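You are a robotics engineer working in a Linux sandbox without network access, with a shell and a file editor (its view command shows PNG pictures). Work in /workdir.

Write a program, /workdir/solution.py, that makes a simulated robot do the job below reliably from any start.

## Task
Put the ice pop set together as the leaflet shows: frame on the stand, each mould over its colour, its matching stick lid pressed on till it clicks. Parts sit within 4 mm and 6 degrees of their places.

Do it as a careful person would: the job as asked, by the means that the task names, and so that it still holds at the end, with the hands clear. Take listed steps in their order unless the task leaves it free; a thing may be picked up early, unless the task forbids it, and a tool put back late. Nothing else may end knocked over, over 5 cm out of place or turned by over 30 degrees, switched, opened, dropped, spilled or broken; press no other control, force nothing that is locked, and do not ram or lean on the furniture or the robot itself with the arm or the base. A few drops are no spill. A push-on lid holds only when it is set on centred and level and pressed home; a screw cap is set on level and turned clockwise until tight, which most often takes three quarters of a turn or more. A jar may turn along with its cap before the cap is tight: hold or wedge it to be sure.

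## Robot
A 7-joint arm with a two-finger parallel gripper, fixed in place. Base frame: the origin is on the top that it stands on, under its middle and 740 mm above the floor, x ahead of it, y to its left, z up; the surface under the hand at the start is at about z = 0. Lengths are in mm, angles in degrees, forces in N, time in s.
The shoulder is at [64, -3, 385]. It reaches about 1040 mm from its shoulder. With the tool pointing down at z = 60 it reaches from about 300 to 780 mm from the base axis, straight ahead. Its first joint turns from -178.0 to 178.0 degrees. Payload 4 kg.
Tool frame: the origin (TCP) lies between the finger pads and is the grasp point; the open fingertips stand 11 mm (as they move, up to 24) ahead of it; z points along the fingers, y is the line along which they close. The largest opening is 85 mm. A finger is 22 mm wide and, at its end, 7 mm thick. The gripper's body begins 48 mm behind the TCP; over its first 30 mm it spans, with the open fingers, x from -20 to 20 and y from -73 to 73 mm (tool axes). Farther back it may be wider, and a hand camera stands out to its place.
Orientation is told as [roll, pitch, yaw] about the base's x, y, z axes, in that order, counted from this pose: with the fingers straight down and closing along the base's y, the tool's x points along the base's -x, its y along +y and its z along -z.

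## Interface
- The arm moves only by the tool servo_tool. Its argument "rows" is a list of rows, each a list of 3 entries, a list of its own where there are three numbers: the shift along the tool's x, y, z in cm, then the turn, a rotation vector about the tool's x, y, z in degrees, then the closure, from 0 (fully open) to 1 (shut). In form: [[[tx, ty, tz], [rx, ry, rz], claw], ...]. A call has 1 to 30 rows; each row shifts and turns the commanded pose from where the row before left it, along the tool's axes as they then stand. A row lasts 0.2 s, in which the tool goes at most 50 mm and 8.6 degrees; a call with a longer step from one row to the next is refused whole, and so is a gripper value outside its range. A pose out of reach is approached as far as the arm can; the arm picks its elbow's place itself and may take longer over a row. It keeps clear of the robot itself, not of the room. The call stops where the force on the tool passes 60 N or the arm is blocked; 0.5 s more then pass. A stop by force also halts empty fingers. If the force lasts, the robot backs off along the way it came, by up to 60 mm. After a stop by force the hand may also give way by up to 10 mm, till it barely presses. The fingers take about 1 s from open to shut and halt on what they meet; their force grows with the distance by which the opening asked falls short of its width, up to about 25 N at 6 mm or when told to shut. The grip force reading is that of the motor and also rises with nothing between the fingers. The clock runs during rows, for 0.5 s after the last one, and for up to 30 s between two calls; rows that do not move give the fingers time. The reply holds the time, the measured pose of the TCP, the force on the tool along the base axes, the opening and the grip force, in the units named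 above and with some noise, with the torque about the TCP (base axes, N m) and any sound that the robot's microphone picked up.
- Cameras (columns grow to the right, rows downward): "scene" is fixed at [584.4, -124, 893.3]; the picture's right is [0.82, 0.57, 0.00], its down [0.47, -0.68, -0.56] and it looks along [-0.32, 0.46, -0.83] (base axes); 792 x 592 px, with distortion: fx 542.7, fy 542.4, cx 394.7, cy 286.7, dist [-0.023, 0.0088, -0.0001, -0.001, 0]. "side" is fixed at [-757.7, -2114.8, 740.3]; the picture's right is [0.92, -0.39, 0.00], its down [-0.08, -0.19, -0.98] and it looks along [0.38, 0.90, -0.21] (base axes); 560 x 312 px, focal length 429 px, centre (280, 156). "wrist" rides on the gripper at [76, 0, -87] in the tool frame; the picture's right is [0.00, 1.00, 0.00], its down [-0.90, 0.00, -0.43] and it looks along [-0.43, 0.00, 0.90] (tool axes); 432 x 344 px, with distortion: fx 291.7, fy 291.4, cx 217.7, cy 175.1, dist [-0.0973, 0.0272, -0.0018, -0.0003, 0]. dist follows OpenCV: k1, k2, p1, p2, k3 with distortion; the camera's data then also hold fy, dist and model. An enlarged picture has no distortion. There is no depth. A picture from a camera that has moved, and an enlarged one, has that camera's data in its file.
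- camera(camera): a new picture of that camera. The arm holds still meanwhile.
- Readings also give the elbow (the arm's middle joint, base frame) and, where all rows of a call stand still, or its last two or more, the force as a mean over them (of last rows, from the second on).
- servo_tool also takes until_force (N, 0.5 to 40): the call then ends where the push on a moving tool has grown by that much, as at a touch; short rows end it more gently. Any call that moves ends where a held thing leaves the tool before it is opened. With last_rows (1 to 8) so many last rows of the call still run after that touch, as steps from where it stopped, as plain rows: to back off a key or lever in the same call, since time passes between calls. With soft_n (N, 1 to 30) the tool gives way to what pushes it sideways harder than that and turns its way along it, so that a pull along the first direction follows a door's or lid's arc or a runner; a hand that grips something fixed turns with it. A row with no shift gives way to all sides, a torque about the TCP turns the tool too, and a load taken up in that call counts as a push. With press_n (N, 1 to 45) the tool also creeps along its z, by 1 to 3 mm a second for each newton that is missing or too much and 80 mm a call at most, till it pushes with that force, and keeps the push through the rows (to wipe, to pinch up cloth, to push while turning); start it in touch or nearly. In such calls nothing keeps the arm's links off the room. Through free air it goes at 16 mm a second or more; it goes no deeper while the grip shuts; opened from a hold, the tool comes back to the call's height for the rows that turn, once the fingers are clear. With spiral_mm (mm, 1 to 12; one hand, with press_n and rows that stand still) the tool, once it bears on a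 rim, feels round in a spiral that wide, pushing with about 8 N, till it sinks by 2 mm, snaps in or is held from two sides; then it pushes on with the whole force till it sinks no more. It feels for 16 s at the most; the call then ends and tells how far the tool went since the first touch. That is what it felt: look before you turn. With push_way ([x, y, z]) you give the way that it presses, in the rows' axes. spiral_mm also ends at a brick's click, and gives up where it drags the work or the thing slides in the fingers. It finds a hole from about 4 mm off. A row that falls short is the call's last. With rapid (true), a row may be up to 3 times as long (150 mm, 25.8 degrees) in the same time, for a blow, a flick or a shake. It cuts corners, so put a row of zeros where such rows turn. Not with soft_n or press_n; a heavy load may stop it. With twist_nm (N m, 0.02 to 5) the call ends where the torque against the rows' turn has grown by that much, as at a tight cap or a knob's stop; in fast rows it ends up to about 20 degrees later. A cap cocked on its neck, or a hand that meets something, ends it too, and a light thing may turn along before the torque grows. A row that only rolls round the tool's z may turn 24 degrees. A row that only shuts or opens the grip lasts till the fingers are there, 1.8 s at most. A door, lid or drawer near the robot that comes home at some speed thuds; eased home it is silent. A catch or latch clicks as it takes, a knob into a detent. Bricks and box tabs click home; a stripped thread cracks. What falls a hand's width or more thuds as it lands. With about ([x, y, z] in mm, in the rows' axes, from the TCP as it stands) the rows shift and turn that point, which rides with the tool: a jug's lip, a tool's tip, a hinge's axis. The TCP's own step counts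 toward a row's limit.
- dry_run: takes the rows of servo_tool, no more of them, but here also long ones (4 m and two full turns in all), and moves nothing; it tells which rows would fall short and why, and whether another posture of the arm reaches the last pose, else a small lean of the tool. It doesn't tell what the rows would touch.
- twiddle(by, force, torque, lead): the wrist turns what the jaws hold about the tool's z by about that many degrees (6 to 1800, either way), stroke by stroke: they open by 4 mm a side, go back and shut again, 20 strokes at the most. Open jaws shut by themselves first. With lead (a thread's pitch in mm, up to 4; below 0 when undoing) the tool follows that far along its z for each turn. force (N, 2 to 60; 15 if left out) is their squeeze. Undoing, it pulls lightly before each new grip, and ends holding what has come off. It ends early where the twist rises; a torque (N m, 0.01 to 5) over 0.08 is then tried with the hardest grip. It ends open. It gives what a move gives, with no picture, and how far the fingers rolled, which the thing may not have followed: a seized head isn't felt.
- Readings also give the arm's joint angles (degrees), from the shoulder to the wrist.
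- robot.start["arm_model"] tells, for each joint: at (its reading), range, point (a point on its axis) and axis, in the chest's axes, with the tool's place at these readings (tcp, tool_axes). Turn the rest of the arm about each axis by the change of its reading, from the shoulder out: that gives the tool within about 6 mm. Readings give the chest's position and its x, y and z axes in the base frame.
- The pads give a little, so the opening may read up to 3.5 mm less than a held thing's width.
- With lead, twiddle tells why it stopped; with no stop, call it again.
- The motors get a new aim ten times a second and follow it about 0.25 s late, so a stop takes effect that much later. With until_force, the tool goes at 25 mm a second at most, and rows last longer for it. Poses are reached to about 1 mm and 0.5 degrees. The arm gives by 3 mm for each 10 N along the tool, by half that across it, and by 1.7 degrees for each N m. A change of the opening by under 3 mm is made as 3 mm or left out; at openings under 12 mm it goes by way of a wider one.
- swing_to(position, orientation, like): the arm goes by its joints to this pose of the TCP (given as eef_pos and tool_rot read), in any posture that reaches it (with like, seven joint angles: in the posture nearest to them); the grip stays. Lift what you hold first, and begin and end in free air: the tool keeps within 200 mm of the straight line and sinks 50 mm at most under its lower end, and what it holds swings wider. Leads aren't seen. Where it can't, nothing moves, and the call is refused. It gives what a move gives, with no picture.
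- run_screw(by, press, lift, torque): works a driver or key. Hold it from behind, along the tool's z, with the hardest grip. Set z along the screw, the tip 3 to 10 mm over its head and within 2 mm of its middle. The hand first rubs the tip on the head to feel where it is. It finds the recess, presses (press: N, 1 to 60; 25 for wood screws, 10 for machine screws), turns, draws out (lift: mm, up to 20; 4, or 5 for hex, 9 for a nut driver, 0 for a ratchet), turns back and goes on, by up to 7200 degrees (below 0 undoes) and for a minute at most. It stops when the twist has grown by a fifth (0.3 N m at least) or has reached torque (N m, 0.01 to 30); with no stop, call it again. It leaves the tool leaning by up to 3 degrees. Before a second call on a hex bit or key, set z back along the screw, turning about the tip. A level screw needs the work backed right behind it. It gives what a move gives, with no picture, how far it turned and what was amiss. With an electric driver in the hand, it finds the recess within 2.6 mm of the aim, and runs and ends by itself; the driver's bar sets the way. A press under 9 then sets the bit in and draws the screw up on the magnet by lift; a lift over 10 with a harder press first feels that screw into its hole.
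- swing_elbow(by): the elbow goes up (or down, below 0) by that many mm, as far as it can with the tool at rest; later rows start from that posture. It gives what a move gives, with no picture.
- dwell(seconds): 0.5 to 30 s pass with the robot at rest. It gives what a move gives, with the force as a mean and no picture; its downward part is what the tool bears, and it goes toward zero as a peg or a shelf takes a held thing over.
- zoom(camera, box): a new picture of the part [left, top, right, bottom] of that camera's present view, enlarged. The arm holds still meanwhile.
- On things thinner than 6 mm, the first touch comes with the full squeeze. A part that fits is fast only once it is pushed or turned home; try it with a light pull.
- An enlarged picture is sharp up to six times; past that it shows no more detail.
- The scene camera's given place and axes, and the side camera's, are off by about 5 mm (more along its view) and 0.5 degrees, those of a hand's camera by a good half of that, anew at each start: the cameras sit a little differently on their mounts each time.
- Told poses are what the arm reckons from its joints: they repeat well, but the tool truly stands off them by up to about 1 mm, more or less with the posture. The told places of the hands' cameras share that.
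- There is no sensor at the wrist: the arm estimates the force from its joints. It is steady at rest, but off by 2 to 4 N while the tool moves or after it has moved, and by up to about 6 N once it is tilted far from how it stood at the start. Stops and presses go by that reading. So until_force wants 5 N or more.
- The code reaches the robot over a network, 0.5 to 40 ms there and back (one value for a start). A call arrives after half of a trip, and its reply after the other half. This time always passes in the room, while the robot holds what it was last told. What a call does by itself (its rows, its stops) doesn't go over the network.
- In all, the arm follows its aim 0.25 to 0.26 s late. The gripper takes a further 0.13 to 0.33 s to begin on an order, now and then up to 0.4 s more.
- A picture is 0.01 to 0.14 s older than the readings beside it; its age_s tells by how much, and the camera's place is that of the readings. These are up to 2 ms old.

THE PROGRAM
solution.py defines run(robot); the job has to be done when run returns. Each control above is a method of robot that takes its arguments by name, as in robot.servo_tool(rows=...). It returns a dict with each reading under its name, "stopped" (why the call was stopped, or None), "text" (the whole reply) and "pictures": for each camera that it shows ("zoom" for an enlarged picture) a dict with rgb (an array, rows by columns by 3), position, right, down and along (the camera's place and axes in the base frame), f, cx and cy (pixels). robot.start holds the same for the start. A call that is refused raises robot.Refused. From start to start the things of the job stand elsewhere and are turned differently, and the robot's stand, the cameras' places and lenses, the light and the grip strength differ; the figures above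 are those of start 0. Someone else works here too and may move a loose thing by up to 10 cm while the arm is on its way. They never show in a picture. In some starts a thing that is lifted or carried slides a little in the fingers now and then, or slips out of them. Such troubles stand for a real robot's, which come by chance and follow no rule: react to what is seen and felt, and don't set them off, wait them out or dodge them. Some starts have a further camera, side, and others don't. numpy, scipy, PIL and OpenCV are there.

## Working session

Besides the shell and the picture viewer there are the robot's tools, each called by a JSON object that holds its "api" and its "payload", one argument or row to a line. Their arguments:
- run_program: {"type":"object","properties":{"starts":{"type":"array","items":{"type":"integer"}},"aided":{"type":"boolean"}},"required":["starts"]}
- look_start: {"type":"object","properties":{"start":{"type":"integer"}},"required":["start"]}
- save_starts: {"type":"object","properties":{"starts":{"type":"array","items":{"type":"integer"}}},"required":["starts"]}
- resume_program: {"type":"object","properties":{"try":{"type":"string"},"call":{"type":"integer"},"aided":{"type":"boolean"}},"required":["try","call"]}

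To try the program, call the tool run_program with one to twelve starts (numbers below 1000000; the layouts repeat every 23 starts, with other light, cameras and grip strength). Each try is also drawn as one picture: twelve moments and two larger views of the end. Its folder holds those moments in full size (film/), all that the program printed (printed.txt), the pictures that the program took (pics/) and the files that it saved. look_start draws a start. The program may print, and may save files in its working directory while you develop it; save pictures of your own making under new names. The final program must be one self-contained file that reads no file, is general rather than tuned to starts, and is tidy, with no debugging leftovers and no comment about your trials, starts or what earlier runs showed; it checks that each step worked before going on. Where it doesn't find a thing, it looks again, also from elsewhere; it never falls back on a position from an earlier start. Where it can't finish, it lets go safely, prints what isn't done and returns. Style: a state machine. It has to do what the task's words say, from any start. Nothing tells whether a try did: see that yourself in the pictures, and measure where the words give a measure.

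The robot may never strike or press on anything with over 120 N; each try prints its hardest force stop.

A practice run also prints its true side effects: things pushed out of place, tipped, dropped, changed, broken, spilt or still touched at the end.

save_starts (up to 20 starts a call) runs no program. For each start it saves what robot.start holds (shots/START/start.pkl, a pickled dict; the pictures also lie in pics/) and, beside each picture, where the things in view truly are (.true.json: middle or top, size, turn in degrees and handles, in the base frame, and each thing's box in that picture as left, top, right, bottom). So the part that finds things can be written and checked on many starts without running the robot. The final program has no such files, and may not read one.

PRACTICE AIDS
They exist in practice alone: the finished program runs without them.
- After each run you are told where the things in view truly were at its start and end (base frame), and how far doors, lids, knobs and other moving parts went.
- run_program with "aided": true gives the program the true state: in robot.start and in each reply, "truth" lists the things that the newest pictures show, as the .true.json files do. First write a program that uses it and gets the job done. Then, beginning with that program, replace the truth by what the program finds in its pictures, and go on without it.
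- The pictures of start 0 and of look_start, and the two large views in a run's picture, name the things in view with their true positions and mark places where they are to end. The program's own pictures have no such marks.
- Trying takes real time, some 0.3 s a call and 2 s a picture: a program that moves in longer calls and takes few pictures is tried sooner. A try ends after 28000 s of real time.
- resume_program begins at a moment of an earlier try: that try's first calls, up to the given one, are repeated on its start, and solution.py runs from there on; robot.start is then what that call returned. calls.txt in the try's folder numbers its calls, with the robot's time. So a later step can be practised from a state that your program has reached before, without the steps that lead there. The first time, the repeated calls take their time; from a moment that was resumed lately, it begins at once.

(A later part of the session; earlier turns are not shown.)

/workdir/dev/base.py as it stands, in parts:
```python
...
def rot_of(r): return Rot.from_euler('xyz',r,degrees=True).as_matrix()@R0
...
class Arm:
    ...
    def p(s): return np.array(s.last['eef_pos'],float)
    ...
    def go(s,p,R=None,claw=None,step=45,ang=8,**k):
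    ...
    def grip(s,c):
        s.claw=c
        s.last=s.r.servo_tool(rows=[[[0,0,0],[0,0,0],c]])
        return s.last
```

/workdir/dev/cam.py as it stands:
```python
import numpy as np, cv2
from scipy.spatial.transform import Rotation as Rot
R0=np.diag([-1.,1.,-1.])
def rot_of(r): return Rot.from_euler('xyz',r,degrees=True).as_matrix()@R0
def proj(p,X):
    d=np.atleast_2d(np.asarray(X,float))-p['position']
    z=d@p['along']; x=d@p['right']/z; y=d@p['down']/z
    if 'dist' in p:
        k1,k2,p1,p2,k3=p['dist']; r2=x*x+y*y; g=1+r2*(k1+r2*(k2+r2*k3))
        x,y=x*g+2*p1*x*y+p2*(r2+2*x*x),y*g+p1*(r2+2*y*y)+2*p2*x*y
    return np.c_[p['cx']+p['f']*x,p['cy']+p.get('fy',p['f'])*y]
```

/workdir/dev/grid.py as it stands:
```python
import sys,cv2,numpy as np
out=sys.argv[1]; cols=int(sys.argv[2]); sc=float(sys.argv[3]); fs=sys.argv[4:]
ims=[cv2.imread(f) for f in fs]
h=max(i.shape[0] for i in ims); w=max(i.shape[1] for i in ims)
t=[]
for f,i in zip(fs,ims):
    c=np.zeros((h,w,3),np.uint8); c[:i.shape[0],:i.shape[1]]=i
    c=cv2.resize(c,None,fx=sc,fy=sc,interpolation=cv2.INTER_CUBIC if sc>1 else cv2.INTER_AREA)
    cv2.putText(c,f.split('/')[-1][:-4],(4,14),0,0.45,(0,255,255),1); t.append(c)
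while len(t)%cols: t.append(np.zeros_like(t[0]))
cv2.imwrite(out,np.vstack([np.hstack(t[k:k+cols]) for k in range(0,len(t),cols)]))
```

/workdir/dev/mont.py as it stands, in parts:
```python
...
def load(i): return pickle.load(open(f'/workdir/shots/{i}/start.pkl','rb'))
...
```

View /workdir/dev/g.png

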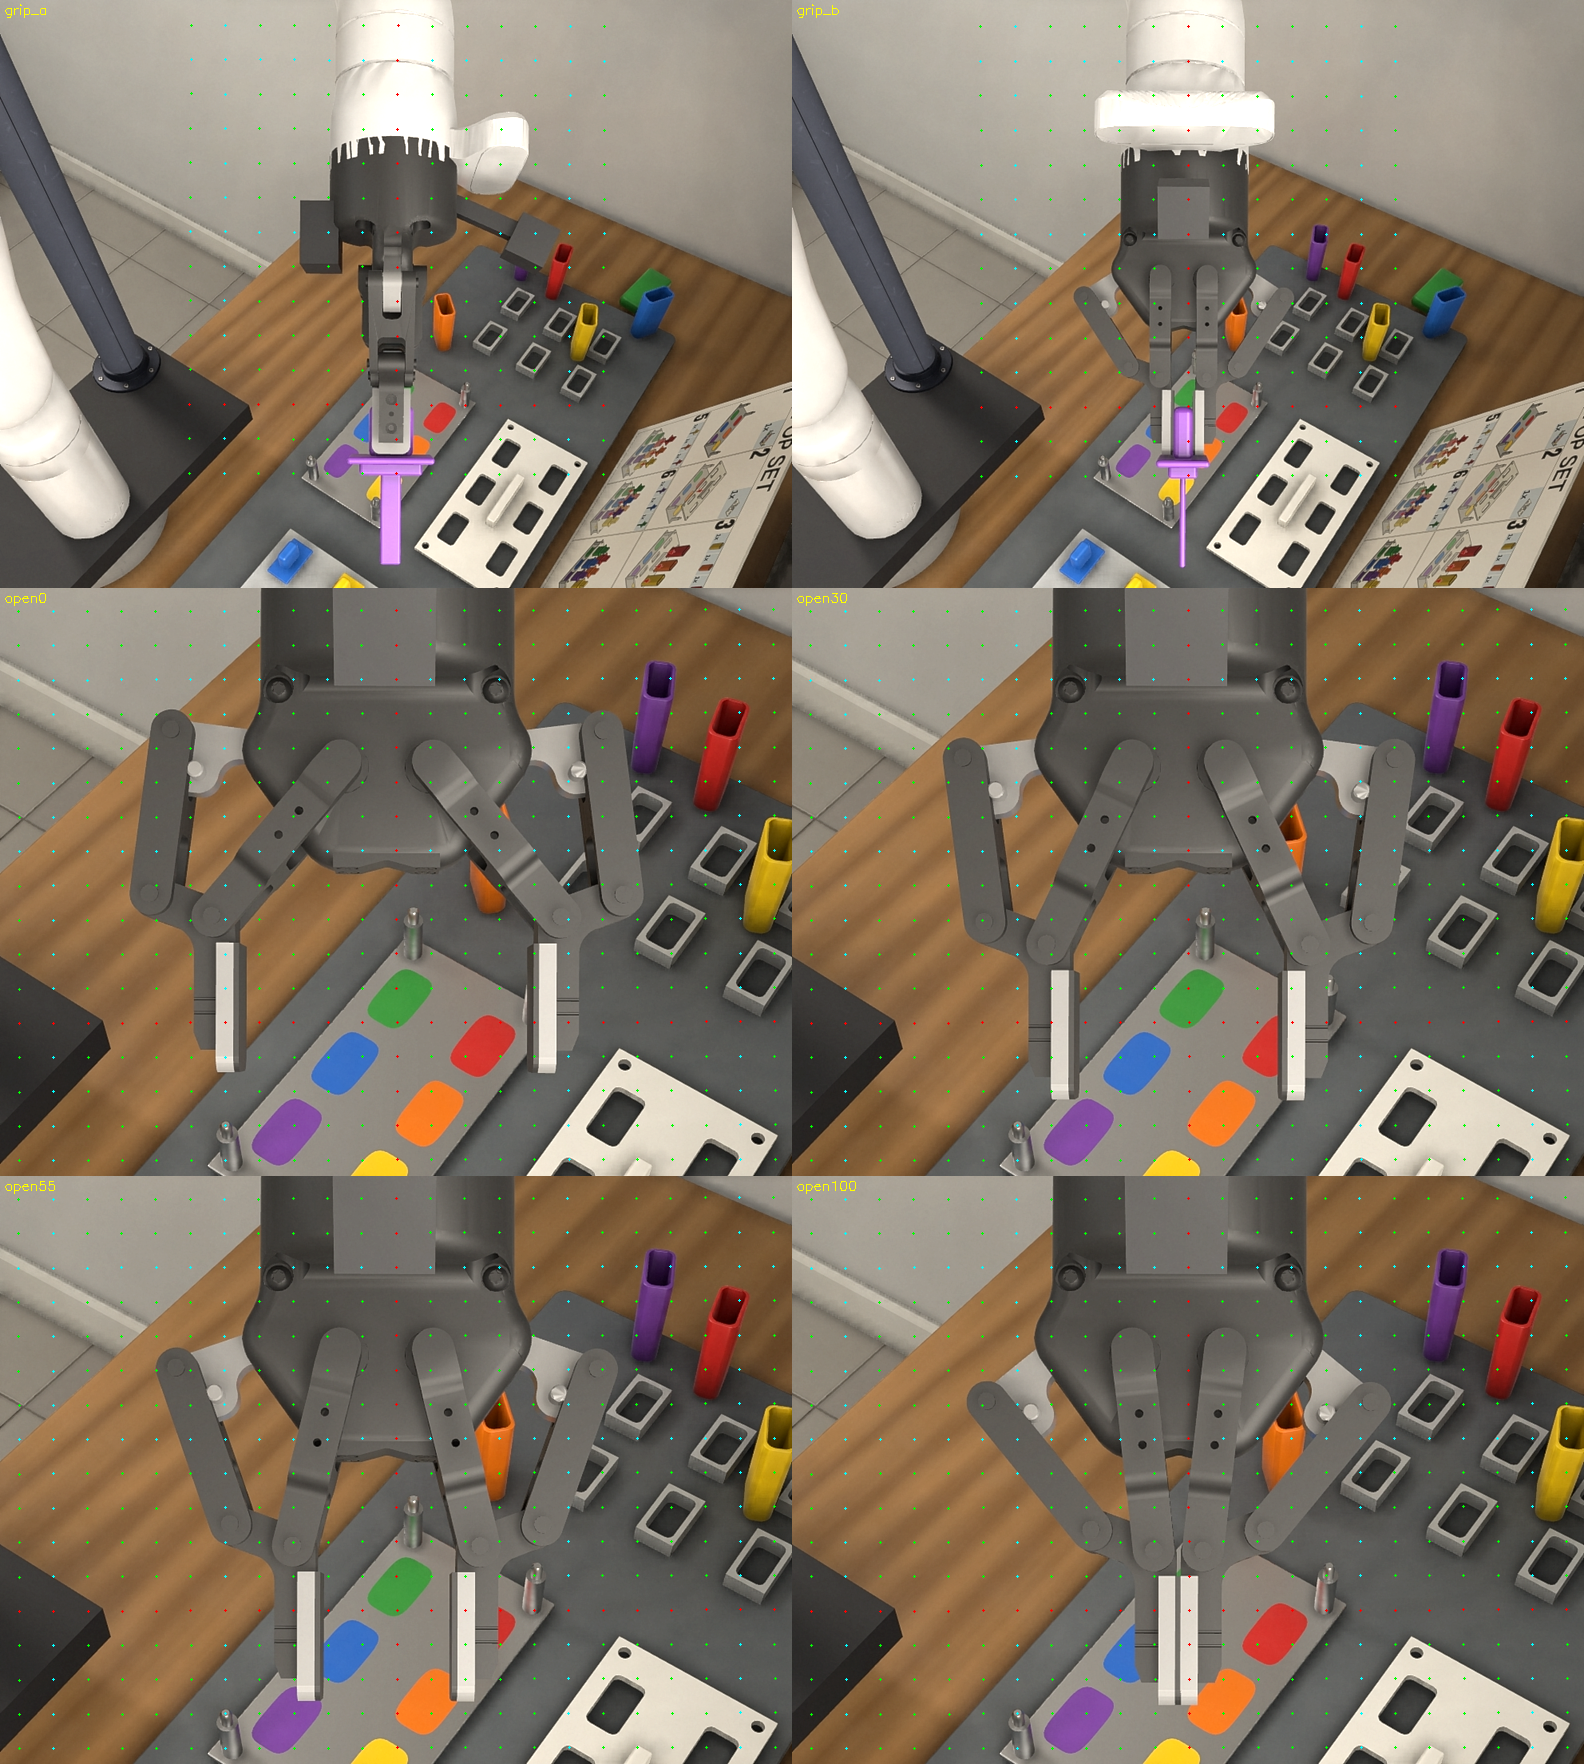

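```bash
cd /workdir/dev; cat > rect.py <<'E'
import sys; sys.path.insert(0,'/workdir/dev')
from cam import *; import pickle
S=pickle.load(open('/workdir/runs/005_start0/probe.pkl','rb'))
def rect(p,c,z,hx=75,hy=130,s=3):
    xs=np.arange(-hx,hx,1/s); ys=np.arange(-hy,hy,1/s)
    X,Y=np.meshgrid(xs,ys,indexing='ij')
    u=proj(p,np.c_[X.ravel()+c[0],Y.ravel()+c[1],np.full(X.size,z)]).reshape(*X.shape,2).astype(np.float32)
    im=cv2.remap(p['rgb'],u[...,0],u[...,1],cv2.INTER_CUBIC)[...,::-1].copy()
    for a in range(-70,71,10):
        for b in range(-120,121,10): im[(a+hx)*s,(b+hy)*s]=(0,0,255) if a and b else (0,255,0)
    return im
rows=[]
for y in (0,90,180):
    rows.append(np.hstack([rect(S[f'stand{y}'],(275,320),17),rect(S[f'frame{y}'],(455,320),28)]))
cv2.imwrite('g.png',np.vstack(rows))
E
python3 rect.py
```

```text
(no output)
```

View /workdir/dev/g.png

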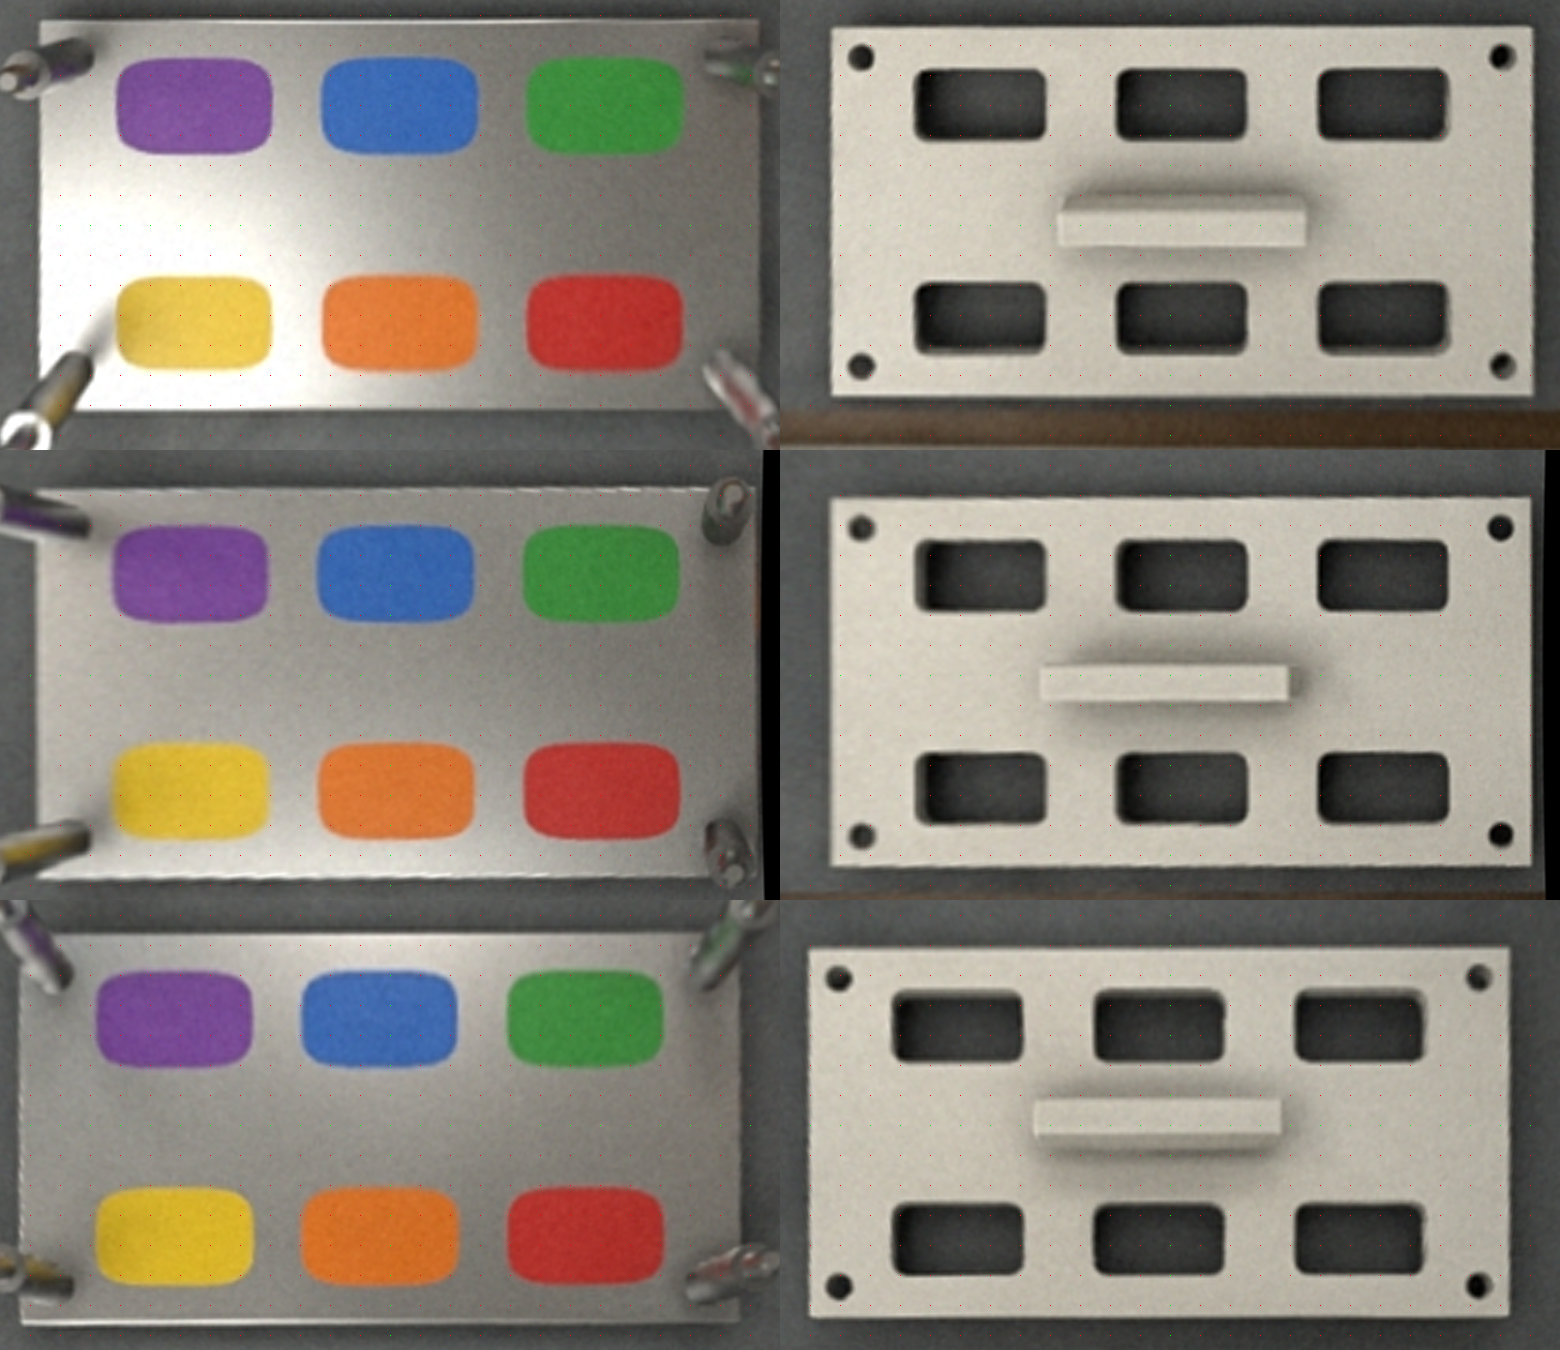

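```bash
cd /workdir/dev; cat > col.py <<'E'
import sys; sys.path.insert(0,'/workdir/dev')
from cam import *; import pickle,json
C=['red','orange','yellow','green','blue','purple']
def hsv(rgb):
    return cv2.cvtColor(rgb.astype(np.float32)/255,cv2.COLOR_RGB2HSV)
def wb(rgb):
    f=cv2.blur(rgb.astype(np.float32),(5,5)).reshape(-1,3); 
    g=np.ones(3)
    for lim in (0.3,0.18,0.1):
        h=f*g; mx=h.max(1); s=(mx-h.min(1))/(mx+1)
        m=(s<lim)&(mx>50)&(mx<235)
        med=np.median(f[m]/f[m].mean(1,keepdims=True),0); g=1/med
    return g
for cam in ('scene','wrist'):
  for i in range(0,23,2):
    s=pickle.load(open(f'/workdir/shots/{i}/start.pkl','rb')); p=s['pictures'][cam]
    T={t['name']:t for t in json.load(open(f'/workdir/shots/{i}/pics/000_{cam}.true.json'))['things']}
    g=wb(p['rgb']); H=hsv(np.clip(cv2.GaussianBlur(p['rgb'],(0,0),0.8)*g,0,255))
    out=f'{cam} {i} g={np.round(g,2)} '
    for c,h0 in zip(C,(0,24,50,122,215,277)):
        px=[]
        for k in ('pop mould','stick lid'):
            t=T.get(f'{c} {k}')
            if not t: continue
            l,tp,r,b=t['box']; q=H[max(tp,0):b,max(l,0):r].reshape(-1,3)
            d=(q[:,0]-h0+180)%360-180
            px.append(q[(abs(d)<(12 if h0<60 else 30))&(q[:,1]>0.4)])
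        if not px or not len(np.vstack(px)): continue
        q=np.vstack(px); d=(q[:,0]-h0+180)%360-180+h0
        out+=f'|{c[0]} h{np.percentile(d,10):.0f}..{np.percentile(d,90):.0f} s{np.percentile(q[:,1],50)*100:.0f} '
    q=H.reshape(-1,3); m=(q[:,0]>15)&(q[:,0]<45)&(q[:,1]>0.35)&(q[:,2]>0.15); q=q[m]
    if len(q): out+=f'|wood h{np.percentile(q[:,0],10):.0f}..{np.percentile(q[:,0],90):.0f} s{np.percentile(q[:,1],50)*100:.0f},{np.percentile(q[:,1],90)*100:.0f}'
    print(out)
E
python3 col.py; cd /workdir; python3 dev/grid.py dev/g.png 4 0.92 $(for i in 1 2 3 4 5 6 8 10 12 15 16 19; do echo shots/$i/pics/000_wrist.png; done)
```

```text
scene 0 g=[0.95 0.99 1.07] |r h1..4 s76 |o h23..27 s83 |y h46..49 s83 |g h117..126 s58 |b h216..219 s75 |p h271..276 s57 |wood h29..32 s48,53
scene 2 g=[0.97 0.98 1.05] |r h-0..5 s77 |o h18..26 s81 |y h44..50 s78 |g h122..130 s62 |b h216..221 s77 |p h269..276 s58 |wood h28..32 s47,52
scene 4 g=[0.98 0.99 1.03] |r h1..3 s77 |o h22..27 s84 |y h46..50 s82 |g h120..126 s59 |b h216..220 s73 |p h271..275 s59 |wood h29..32 s49,52
scene 6 g=[1.01 0.99 0.99] |r h-0..2 s76 |o h22..26 s84 |y h45..49 s84 |g h116..127 s61 |b h217..220 s75 |p h270..275 s58 |wood h29..32 s49,51
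scene 8 g=[0.96 1.01 1.03] |r h1..4 s76 |o h22..26 s85 |y h46..49 s86 |g h117..126 s59 |b h217..221 s74 |p h271..276 s59 |wood h28..32 s49,54
scene 10 g=[0.96 1.   1.04] |r h-1..2 s75 |o h23..28 s87 |y h47..51 s83 |g h120..128 s60 |b h217..220 s74 |p h268..275 s60 |wood h29..32 s49,53
scene 12 g=[1.01 0.99 1.  ] |r h-1..3 s75 |o h22..27 s84 |y h47..50 s86 |g h121..130 s61 |b h217..220 s76 |p h266..271 s61 |wood h28..32 s49,53
scene 14 g=[0.95 1.   1.06] |r h0..4 s74 |o h23..27 s85 |y h47..49 s85 |g h120..126 s59 |b h217..221 s71 |p h270..273 s59 |wood h29..32 s48,52
scene 16 g=[0.96 1.01 1.03] |r h1..3 s77 |o h23..27 s86 |y h47..49 s84 |g h121..127 s60 |b h216..220 s75 |p h271..275 s58 |wood h29..32 s49,54
scene 18 g=[0.97 0.99 1.05] |r h1..4 s78 |o h24..27 s87 |y h47..50 s84 |g h118..125 s59 |b h217..221 s75 |p h271..275 s60 |wood h29..32 s50,53
scene 20 g=[0.96 1.01 1.03] |r h0..2 s76 |o h22..27 s83 |y h46..50 s85 |g h123..127 s61 |b h217..219 s75 |p h270..273 s59 |wood h29..31 s49,52
scene 22 g=[1.01 0.99 1.  ] |r h-0..2 s75 |o h22..26 s83 |y h46..49 s82 |g h114..127 s59 |b h217..219 s71 |p h271..277 s59 |wood h29..31 s49,52Traceback (most recent call last):
  File "/workdir/dev/col.py", line 25, in <module>
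    l,tp,r,b=t['box']; q=H[max(tp,0):b,max(l,0):r].reshape(-1,3)
             ~^^^^^^^
KeyError: 'box'
```

View /workdir/dev/g.png

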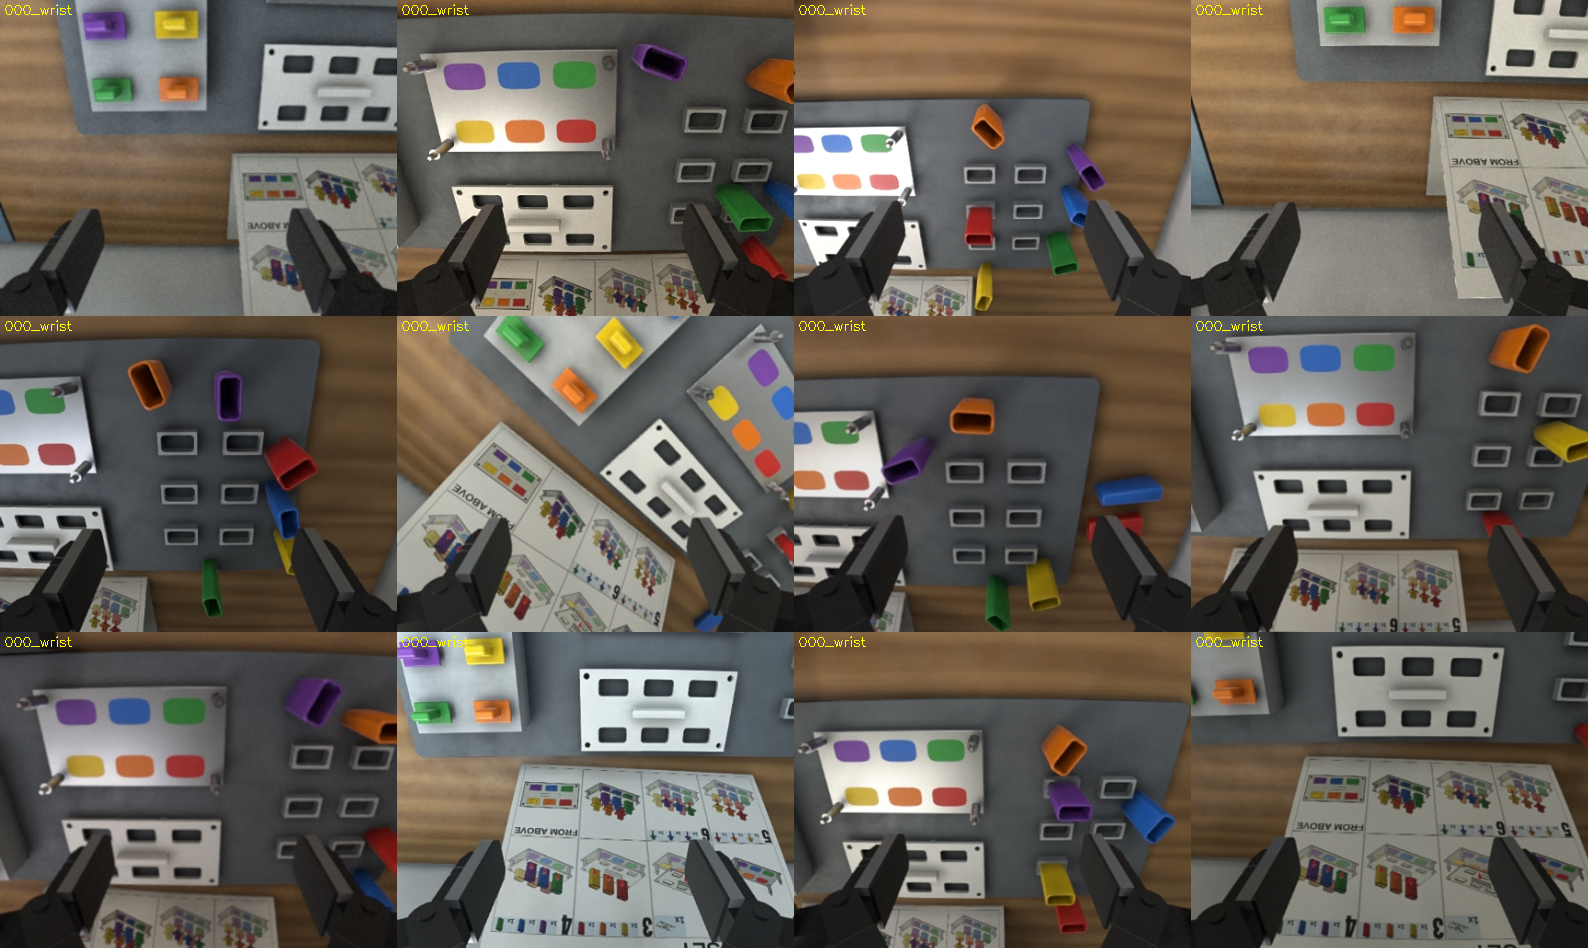

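```bash
cd /workdir; cat dev/base.py > solution.py; cat >> solution.py <<'E'
def run(robot):
    a=Arm(robot); saved={}
    def shot(n,box=None,cam='wrist'):
        r=robot.zoom(camera=cam,box=[int(b) for b in box]) if box is not None else robot.camera(camera=cam)
        for k,p in r['pictures'].items():
            p=dict(p); p['eef']=a.last['eef_pos']; p['rot']=a.last['tool_rot']; p['w']=a.last['grip_width']; p['truth']=r.get('truth')
            saved[n]=p
            cv2.imwrite(f'probe_{n}.png',p['rgb'][...,::-1])
        return p
    known=set(robot.start)
    def st(r,n=''):
        print(n,r['t'],r['eef_pos'],r['tool_rot'],r.get('mean force',r['force']),r['grip_width'],(r['stopped'] or '')[:40],{k:v for k,v in r.items() if k not in known and k not in('mean force','truth') and not k.startswith('joints allow')})
    def still(n=2):
        a.last=robot.servo_tool(rows=[[[0,0,0],[0,0,0],a.claw]]*n); return a.last
    def fine(p,R):
        st(a.go(p,R),'go'); st(still(),'still'); a.go(p,R); st(still(),'fix')
    D=rot_of([0,0,-90])
    a.go([455,320,250],D,claw=0.65); fine([455,320,100],D); shot('f0')
    fine([455,320,52],D); st(a.grip(1)); shot('f1')
    a.go([455,320,120]); shot('f2'); a.go([275,320,120]); fine([275,320,110],D); shot('f3')
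    st(a.go([275,320,84],step=4,until_force=6),'down'); st(still()); shot('f4'); st(a.grip(0.65))
    a.go([275,320,260],claw=0); shot('f5'); a.go([455,320,240],D); shot('rails')
    a.go([370,600,240],rot_of([0,0,-90])); shot('pockets'); a.go([370,520,240],rot_of([0,0,-180+15])); shot('pockets2')
    M=rot_of([0,0,-44])
    a.go([235,512,200],M,claw=0.5); fine([235,512,140],M); shot('m0'); fine([235,512,100],M); st(a.grip(1)); shot('m1')
    a.go([235,512,200]); a.go([311,320,200],D); fine([311,320,160],D); shot('m2')
    st(a.go([311,320,98],step=5,until_force=6),'down'); st(still()); shot('m3'); st(a.grip(0.62)); shot('m4')
    a.go([311,320,160]); shot('m5'); a.go([311,320,240],claw=0); shot('m6')
    a.go([445,85,240],claw=0.68); fine([445,85,150],D); shot('l0'); fine([445,85,108.5],D); st(a.grip(1)); shot('l1')
    a.go([445,85,215],step=20); shot('l2'); a.go([311,320,215]); fine([311,320,200],D); shot('l3')
    fine([311,320,145],D); shot('l4')
    st(a.go([311,320,125],step=3,until_force=6),'down'); st(still()); shot('l5')
    for i in range(22):
        a.last=robot.servo_tool(rows=[[[0,0,0.1],[0,0,0],1]]+[[[0,0,0],[0,0,0],1]]*2); st(a.last,'press')
        if 'click' in a.last['text']: print(a.last['text'])
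        if a.last['force'][2]>45 or a.last['force'][2]<-45: break
    shot('l6')
    a.go(a.p+[0,0,10]); st(still()); st(a.grip(0.68)); a.go([311,320,180]); shot('l7'); a.go([311,320,260],claw=0); shot('l8')
    print(robot.dry_run(rows=[[[0,0,-5],[0,0,0],0],[[0,30,0],[0,0,100],0],[[0,100,0],[0,0,0],0]]))
    print(robot.dry_run(rows=[[[0,0,-5],[0,0,0],0]]))
    st(robot.swing_elbow(by=200))
    pickle.dump(saved,open('probe.pkl','wb'))
E
```

```text
(no output)
```

{"api": "run_program", "payload": {
  "starts": [0]
}}

```text
start 0: the program ran to its end; ended at 115 s after 121 calls; force stops 0; side effects: none; picture: runs/006_start0/film.png
truly, at the start (base frame, mm): white frame middle [455.0, 320.0, 34.0], turned -90.0 degrees; red pop mould middle [327.0, 703.0, 57.0], turned -78.0 degrees; orange pop mould middle [235.0, 512.0, 57.0], turned 136.0 degrees; yellow pop mould middle [415.0, 614.0, 57.0], turned 114.0 degrees; green pop mould middle [448.0, 789.0, 11.0], turned -9.0 degrees; blue pop mould middle [481.0, 707.0, 57.0], turned -123.0 degrees; purple pop mould middle [263.0, 709.0, 57.0], turned -65.0 degrees; red stick lid middle [295.0, 0.0, 66.0], turned -90.0 degrees; orange stick lid middle [445.0, 85.0, 66.0], turned -90.0 degrees; yellow stick lid middle [370.0, 85.0, 66.0], turned -90.0 degrees; green stick lid middle [445.0, 0.0, 66.0], turned -90.0 degrees; blue stick lid middle [295.0, 85.0, 66.0], turned -90.0 degrees; purple stick lid middle [370.0, 0.0, 66.0], turned -90.0 degrees; steel stand middle [275.0, 320.0, 43.0], turned -90.0 degrees; grey prep board middle [350.0, 320.0, 36.0], turned -90.0 degrees; leaflet middle [644.0, 332.0, 133.0], turned -91.0 degrees
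truly, at the end (base frame, mm): white frame middle [276.0, 321.0, 72.0], turned -90.0 degrees; red pop mould middle [327.0, 703.0, 57.0], turned -78.0 degrees; orange pop mould middle [313.0, 322.0, 65.0], turned 90.0 degrees; yellow pop mould middle [415.0, 614.0, 57.0], turned 114.0 degrees; green pop mould middle [448.0, 789.0, 11.0], turned -9.0 degrees; blue pop mould middle [481.0, 707.0, 57.0], turned -123.0 degrees; purple pop mould middle [263.0, 709.0, 57.0], turned -65.0 degrees; red stick lid middle [295.0, 0.0, 66.0], turned -90.0 degrees; orange stick lid middle [313.0, 322.0, 94.0], turned -90.0 degrees; yellow stick lid middle [370.0, 85.0, 66.0], turned -90.0 degrees; green stick lid middle [445.0, 0.0, 66.0], turned -90.0 degrees; blue stick lid middle [295.0, 85.0, 66.0], turned -90.0 degrees; purple stick lid middle [370.0, 0.0, 66.0], turned -90.0 degrees; steel stand middle [275.0, 320.0, 43.0], turned -90.0 degrees; grey prep board middle [350.0, 320.0, 36.0], turned -90.0 degrees; leaflet middle [644.0, 332.0, 133.0], turned -91.0 degrees
17, 6.85] 11.9  {}
press 88.5 [311.5, 320.5, 137.7] [0.4, 0.1, -89.8] [-0.65, 0.77, 8.92] 11.9  {}
press 89.7 [311.7, 320.6, 137.6] [0.3, 0.1, -89.8] [-1.06, 0.34, 11.3] 11.9  {}
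press 90.8 [311.9, 320.7, 137.6] [0.3, 0.1, -89.8] [-1.5, -0.17, 13.68] 11.9  {}
press 91.9 [312.0, 320.8, 137.5] [0.4, 0.1, -89.8] [-1.9, -0.43, 15.64] 11.9  {}
press 93.0 [312.3, 321.2, 137.3] [0.4, 0.2, -89.8] [-2.04, -0.6, 17.47] 11.9  {}
press 94.2 [312.6, 321.4, 137.1] [0.5, 0.2, -89.8] [-1.57, -0.18, 17.49] 11.9  {}
press 95.3 [312.6, 321.7, 137.0] [0.5, 0.3, -89.8] [-1.45, -0.42, 19.43] 11.9  {}
press 96.4 [312.5, 321.4, 136.2] [0.3, 0.2, -89.8] [-2.73, -0.06, 20.11] 11.9  {'heard': 'snap'}
press 97.5 [312.4, 321.7, 136.2] [0.4, 0.2, -89.8] [-2.33, -0.55, 22.02] 11.9  {}
press 98.7 [312.5, 321.8, 136.1] [0.4, 0.3, -89.9] [-3.23, -0.08, 24.01] 11.9  {}
press 99.8 [312.6, 322.0, 136.3] [0.3, 0.4, -89.9] [-3.57, -0.43, 26.0] 11.9  {}
press 100.9 [312.5, 321.9, 135.3] [0.3, 0.5, -89.9] [-3.54, -0.92, 26.63] 11.9  {}
press 102.0 [312.5, 321.9, 135.3] [0.3, 0.5, -89.9] [-3.8, -1.4, 28.31] 11.9  {}
press 103.1 [312.4, 321.9, 135.2] [0.4, 0.5, -89.9] [-3.06, -1.01, 30.12] 11.9  {}
press 104.3 [312.6, 322.0, 135.2] [0.3, 0.5, -90.0] [-4.33, -2.2, 32.79] 11.9  {}
press 105.4 [312.5, 321.9, 135.1] [0.4, 0.5, -90.0] [-3.71, -1.93, 34.71] 11.9  {}
press 106.5 [312.6, 322.0, 135.1] [0.3, 0.4, -90.0] [-5.05, -3.13, 37.33] 11.9  {}
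press 107.6 [312.6, 322.0, 135.1] [0.3, 0.5, -90.0] [-4.44, -2.81, 39.24] 11.9  {}
press 108.8 [312.6, 322.0, 135.0] [0.4, 0.5, -90.0] [-4.64, -3.14, 41.42] 11.9  {}
 110.4 [312.4, 321.9, 135.2] [0.4, 0.4, -89.9] [-2.42, 0.62, 19.31] 11.9  {}
 112.0 [312.0, 321.5, 135.3] [0.3, 0.4, -89.9] [-1.94, 1.61, -0.26] 26.9  {}
{'stopped': None, 'text': 'would fall short: row 3 (row 3: joint 4 at its end (1 is at the shoulder); short by 90.0 mm and 0.0 degrees; no clear posture reaches the last pose from here; it does with the tool turned by [-24.0, -17.0, 0.0] degrees about the base axes)', 'would fall short': 'row 3 (row 3: joint 4 at its end (1 is at the shoulder); short by 90.0 mm and 0.0 degrees; no clear posture reaches the last pose from here; it does with the tool turned by [-24.0, -17.0, 0.0] degrees about the base axes)', 'pictures': {}}
{'stopped': None, 'text': 'every row is in reach', 'every row is in reach': '', 'pictures': {}}
 115.1 [311.1, 319.9, 259.2] [0.1, 0.0, -89.8] [-1.4, 0.2, -0.6] 85.3  {'out of reach, approached as far as the arm can': 'row 1'}
```

```bash
cd /workdir/runs/; d=$(ls -d * | tail -1); echo $d; cd $d; cut -c1-330 printed.txt | grep -v "^chest\|^go"; python3 ../../dev/grid.py ../../dev/g.png 4 0.95 probe_{f1,f3,f5,rails,pockets,m2,m4,m6,l3,l5,l6,l8}.png
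```

```text
006_start0
still 5.4 [454.8, 320.7, 101.0] [0.0, 0.1, -89.9] [-1.4, 1.93, 0.52] 29.9  {}
fix 7.0 [455.2, 320.2, 99.7] [0.2, -0.2, -90.3] [-1.4, 1.25, 0.05] 29.9  {}
still 8.9 [455.2, 320.2, 52.6] [-0.1, 0.2, -89.8] [-1.6, 1.79, -0.15] 29.9  {}
fix 10.6 [454.8, 319.7, 52.2] [0.1, -0.1, -90.2] [-2.02, 1.97, -1.02] 29.9  {}
 11.9 [454.8, 319.7, 52.4] [0.1, -0.1, -90.2] [-2.1, 1.96, -0.87] 11.9  {}
still 16.3 [274.4, 320.4, 109.9] [-0.1, 0.0, -89.8] [-0.14, 1.98, -2.25] 11.9  {}
fix 17.9 [275.2, 319.4, 109.4] [-0.1, 0.0, -89.8] [-0.03, 2.14, -2.5] 11.9  {}
down 20.0 [275.4, 320.0, 90.0] [-0.1, 0.1, -89.9] [-1.2, 2.4, -0.7] 11.9 stopped in row 7: the force on the tool  {'stopped in row 7': "the force on the tool changed by as much as was asked; the commanded pose now lies on the row's line, as far along as the tool got"}
 20.9 [275.3, 320.0, 90.0] [-0.1, 0.1, -89.8] [-0.94, 2.18, -0.37] 11.9  {}
 22.3 [276.0, 320.5, 90.1] [-0.1, 0.1, -90.1] [-1.11, 2.37, 0.16] 29.6  {}
still 36.9 [235.4, 511.3, 140.4] [0.2, 0.1, -43.8] [-1.05, 0.45, 0.17] 42.8  {}
fix 38.7 [235.0, 512.6, 140.0] [-0.4, -0.2, -43.8] [-0.59, 0.52, -0.39] 42.8  {}
still 40.4 [234.6, 511.6, 100.4] [0.2, 0.2, -44.3] [-0.9, 2.75, 0.02] 42.8  {}
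fix 42.1 [235.2, 512.5, 99.6] [0.1, -0.2, -43.9] [-0.83, 2.71, 1.31] 42.8  {}
 43.9 [235.2, 512.5, 99.5] [0.1, -0.2, -43.9] [-0.82, 2.71, 1.36] 23.5  {}
still 49.3 [311.2, 320.9, 160.4] [-0.1, -0.1, -89.9] [-1.01, 1.97, -2.66] 23.5  {}
fix 50.9 [310.8, 320.2, 160.0] [-0.1, -0.1, -89.9] [-1.95, 2.25, -2.25] 23.5  {}
down 54.1 [310.6, 320.5, 107.6] [0.3, 0.1, -90.0] [-1.3, 0.3, 0.7] 23.5 stopped in row 13: the force on the tool {'stopped in row 13': "the force on the tool changed by as much as was asked; the commanded pose now lies on the row's line, as far along as the tool got"}
 55.0 [310.6, 320.7, 107.7] [0.3, 0.2, -90.0] [-1.43, 0.46, 0.31] 23.5  {}
 56.1 [310.6, 320.7, 107.6] [0.3, 0.2, -90.0] [-1.45, 0.67, -0.08] 32.3  {}
still 63.5 [445.0, 84.9, 150.0] [0.1, -0.2, -90.1] [0.12, 0.23, -0.63] 27.5  {}
fix 65.1 [445.1, 84.9, 150.0] [0.1, -0.2, -90.1] [0.1, 0.27, -0.59] 27.5  {}
still 66.8 [444.5, 84.7, 108.6] [0.0, 0.2, -90.1] [-2.17, 1.44, -2.04] 27.5  {}
fix 68.5 [445.3, 84.9, 108.5] [-0.4, -0.1, -89.6] [-1.48, 1.09, -2.0] 27.5  {}
 69.8 [445.3, 84.9, 108.5] [-0.4, -0.1, -89.6] [-1.48, 1.11, -1.97] 11.9  {}
still 76.4 [310.5, 321.4, 200.4] [-0.1, -0.1, -89.7] [-1.64, 0.49, -0.86] 11.9  {}
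fix 78.1 [310.7, 319.4, 200.1] [0.3, 0.1, -90.2] [-1.34, 1.06, -0.86] 11.9  {}
still 80.0 [311.2, 320.0, 144.7] [-0.4, 0.2, -90.3] [-0.42, 2.17, -1.37] 11.9  {}
fix 81.6 [310.9, 320.2, 144.7] [-0.1, -0.2, -89.8] [0.02, 2.17, -1.64] 11.9  {}
down 83.1 [311.3, 319.9, 138.1] [0.3, 0.0, -89.8] [-0.8, 1.4, 0.7] 11.9 stopped in row 4: the force on the tool  {'stopped in row 4': "the force on the tool changed by as much as was asked; the commanded pose now lies on the row's line, as far along as the tool got"}
 84.0 [311.4, 320.1, 138.1] [0.3, 0.0, -89.8] [-0.76, 1.54, 0.57] 11.9  {}
press 85.2 [311.5, 320.3, 138.0] [0.3, 0.0, -89.8] [-0.81, 1.48, 2.61] 11.9  {}
press 86.3 [311.8, 320.4, 137.9] [0.3, 0.1, -89.8] [-0.85, 1.08, 5.01] 11.9  {}
press 87.4 [311.5, 320.4, 137.9] [0.4, 0.1, -89.8] [-0.63, 1.17, 6.85] 11.9  {}
press 88.5 [311.5, 320.5, 137.7] [0.4, 0.1, -89.8] [-0.65, 0.77, 8.92] 11.9  {}
press 89.7 [311.7, 320.6, 137.6] [0.3, 0.1, -89.8] [-1.06, 0.34, 11.3] 11.9  {}
press 90.8 [311.9, 320.7, 137.6] [0.3, 0.1, -89.8] [-1.5, -0.17, 13.68] 11.9  {}
press 91.9 [312.0, 320.8, 137.5] [0.4, 0.1, -89.8] [-1.9, -0.43, 15.64] 11.9  {}
press 93.0 [312.3, 321.2, 137.3] [0.4, 0.2, -89.8] [-2.04, -0.6, 17.47] 11.9  {}
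press 94.2 [312.6, 321.4, 137.1] [0.5, 0.2, -89.8] [-1.57, -0.18, 17.49] 11.9  {}
press 95.3 [312.6, 321.7, 137.0] [0.5, 0.3, -89.8] [-1.45, -0.42, 19.43] 11.9  {}
press 96.4 [312.5, 321.4, 136.2] [0.3, 0.2, -89.8] [-2.73, -0.06, 20.11] 11.9  {'heard': 'snap'}
press 97.5 [312.4, 321.7, 136.2] [0.4, 0.2, -89.8] [-2.33, -0.55, 22.02] 11.9  {}
press 98.7 [312.5, 321.8, 136.1] [0.4, 0.3, -89.9] [-3.23, -0.08, 24.01] 11.9  {}
press 99.8 [312.6, 322.0, 136.3] [0.3, 0.4, -89.9] [-3.57, -0.43, 26.0] 11.9  {}
press 100.9 [312.5, 321.9, 135.3] [0.3, 0.5, -89.9] [-3.54, -0.92, 26.63] 11.9  {}
press 102.0 [312.5, 321.9, 135.3] [0.3, 0.5, -89.9] [-3.8, -1.4, 28.31] 11.9  {}
press 103.1 [312.4, 321.9, 135.2] [0.4, 0.5, -89.9] [-3.06, -1.01, 30.12] 11.9  {}
press 104.3 [312.6, 322.0, 135.2] [0.3, 0.5, -90.0] [-4.33, -2.2, 32.79] 11.9  {}
press 105.4 [312.5, 321.9, 135.1] [0.4, 0.5, -90.0] [-3.71, -1.93, 34.71] 11.9  {}
press 106.5 [312.6, 322.0, 135.1] [0.3, 0.4, -90.0] [-5.05, -3.13, 37.33] 11.9  {}
press 107.6 [312.6, 322.0, 135.1] [0.3, 0.5, -90.0] [-4.44, -2.81, 39.24] 11.9  {}
press 108.8 [312.6, 322.0, 135.0] [0.4, 0.5, -90.0] [-4.64, -3.14, 41.42] 11.9  {}
 110.4 [312.4, 321.9, 135.2] [0.4, 0.4, -89.9] [-2.42, 0.62, 19.31] 11.9  {}
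 112.0 [312.0, 321.5, 135.3] [0.3, 0.4, -89.9] [-1.94, 1.61, -0.26] 26.9  {}
{'stopped': None, 'text': 'would fall short: row 3 (row 3: joint 4 at its end (1 is at the shoulder); short by 90.0 mm and 0.0 degrees; no clear posture reaches the last pose from here; it does with the tool turned by [-24.0, -17.0, 0.0] degrees about the base axes)', 'would fall short': 'row 3 (row 3: joint 4 at its end (1 is a
{'stopped': None, 'text': 'every row is in reach', 'every row is in reach': '', 'pictures': {}}
 115.1 [311.1, 319.9, 259.2] [0.1, 0.0, -89.8] [-1.4, 0.2, -0.6] 85.3  {'out of reach, approached as far as the arm can': 'row 1'}
```

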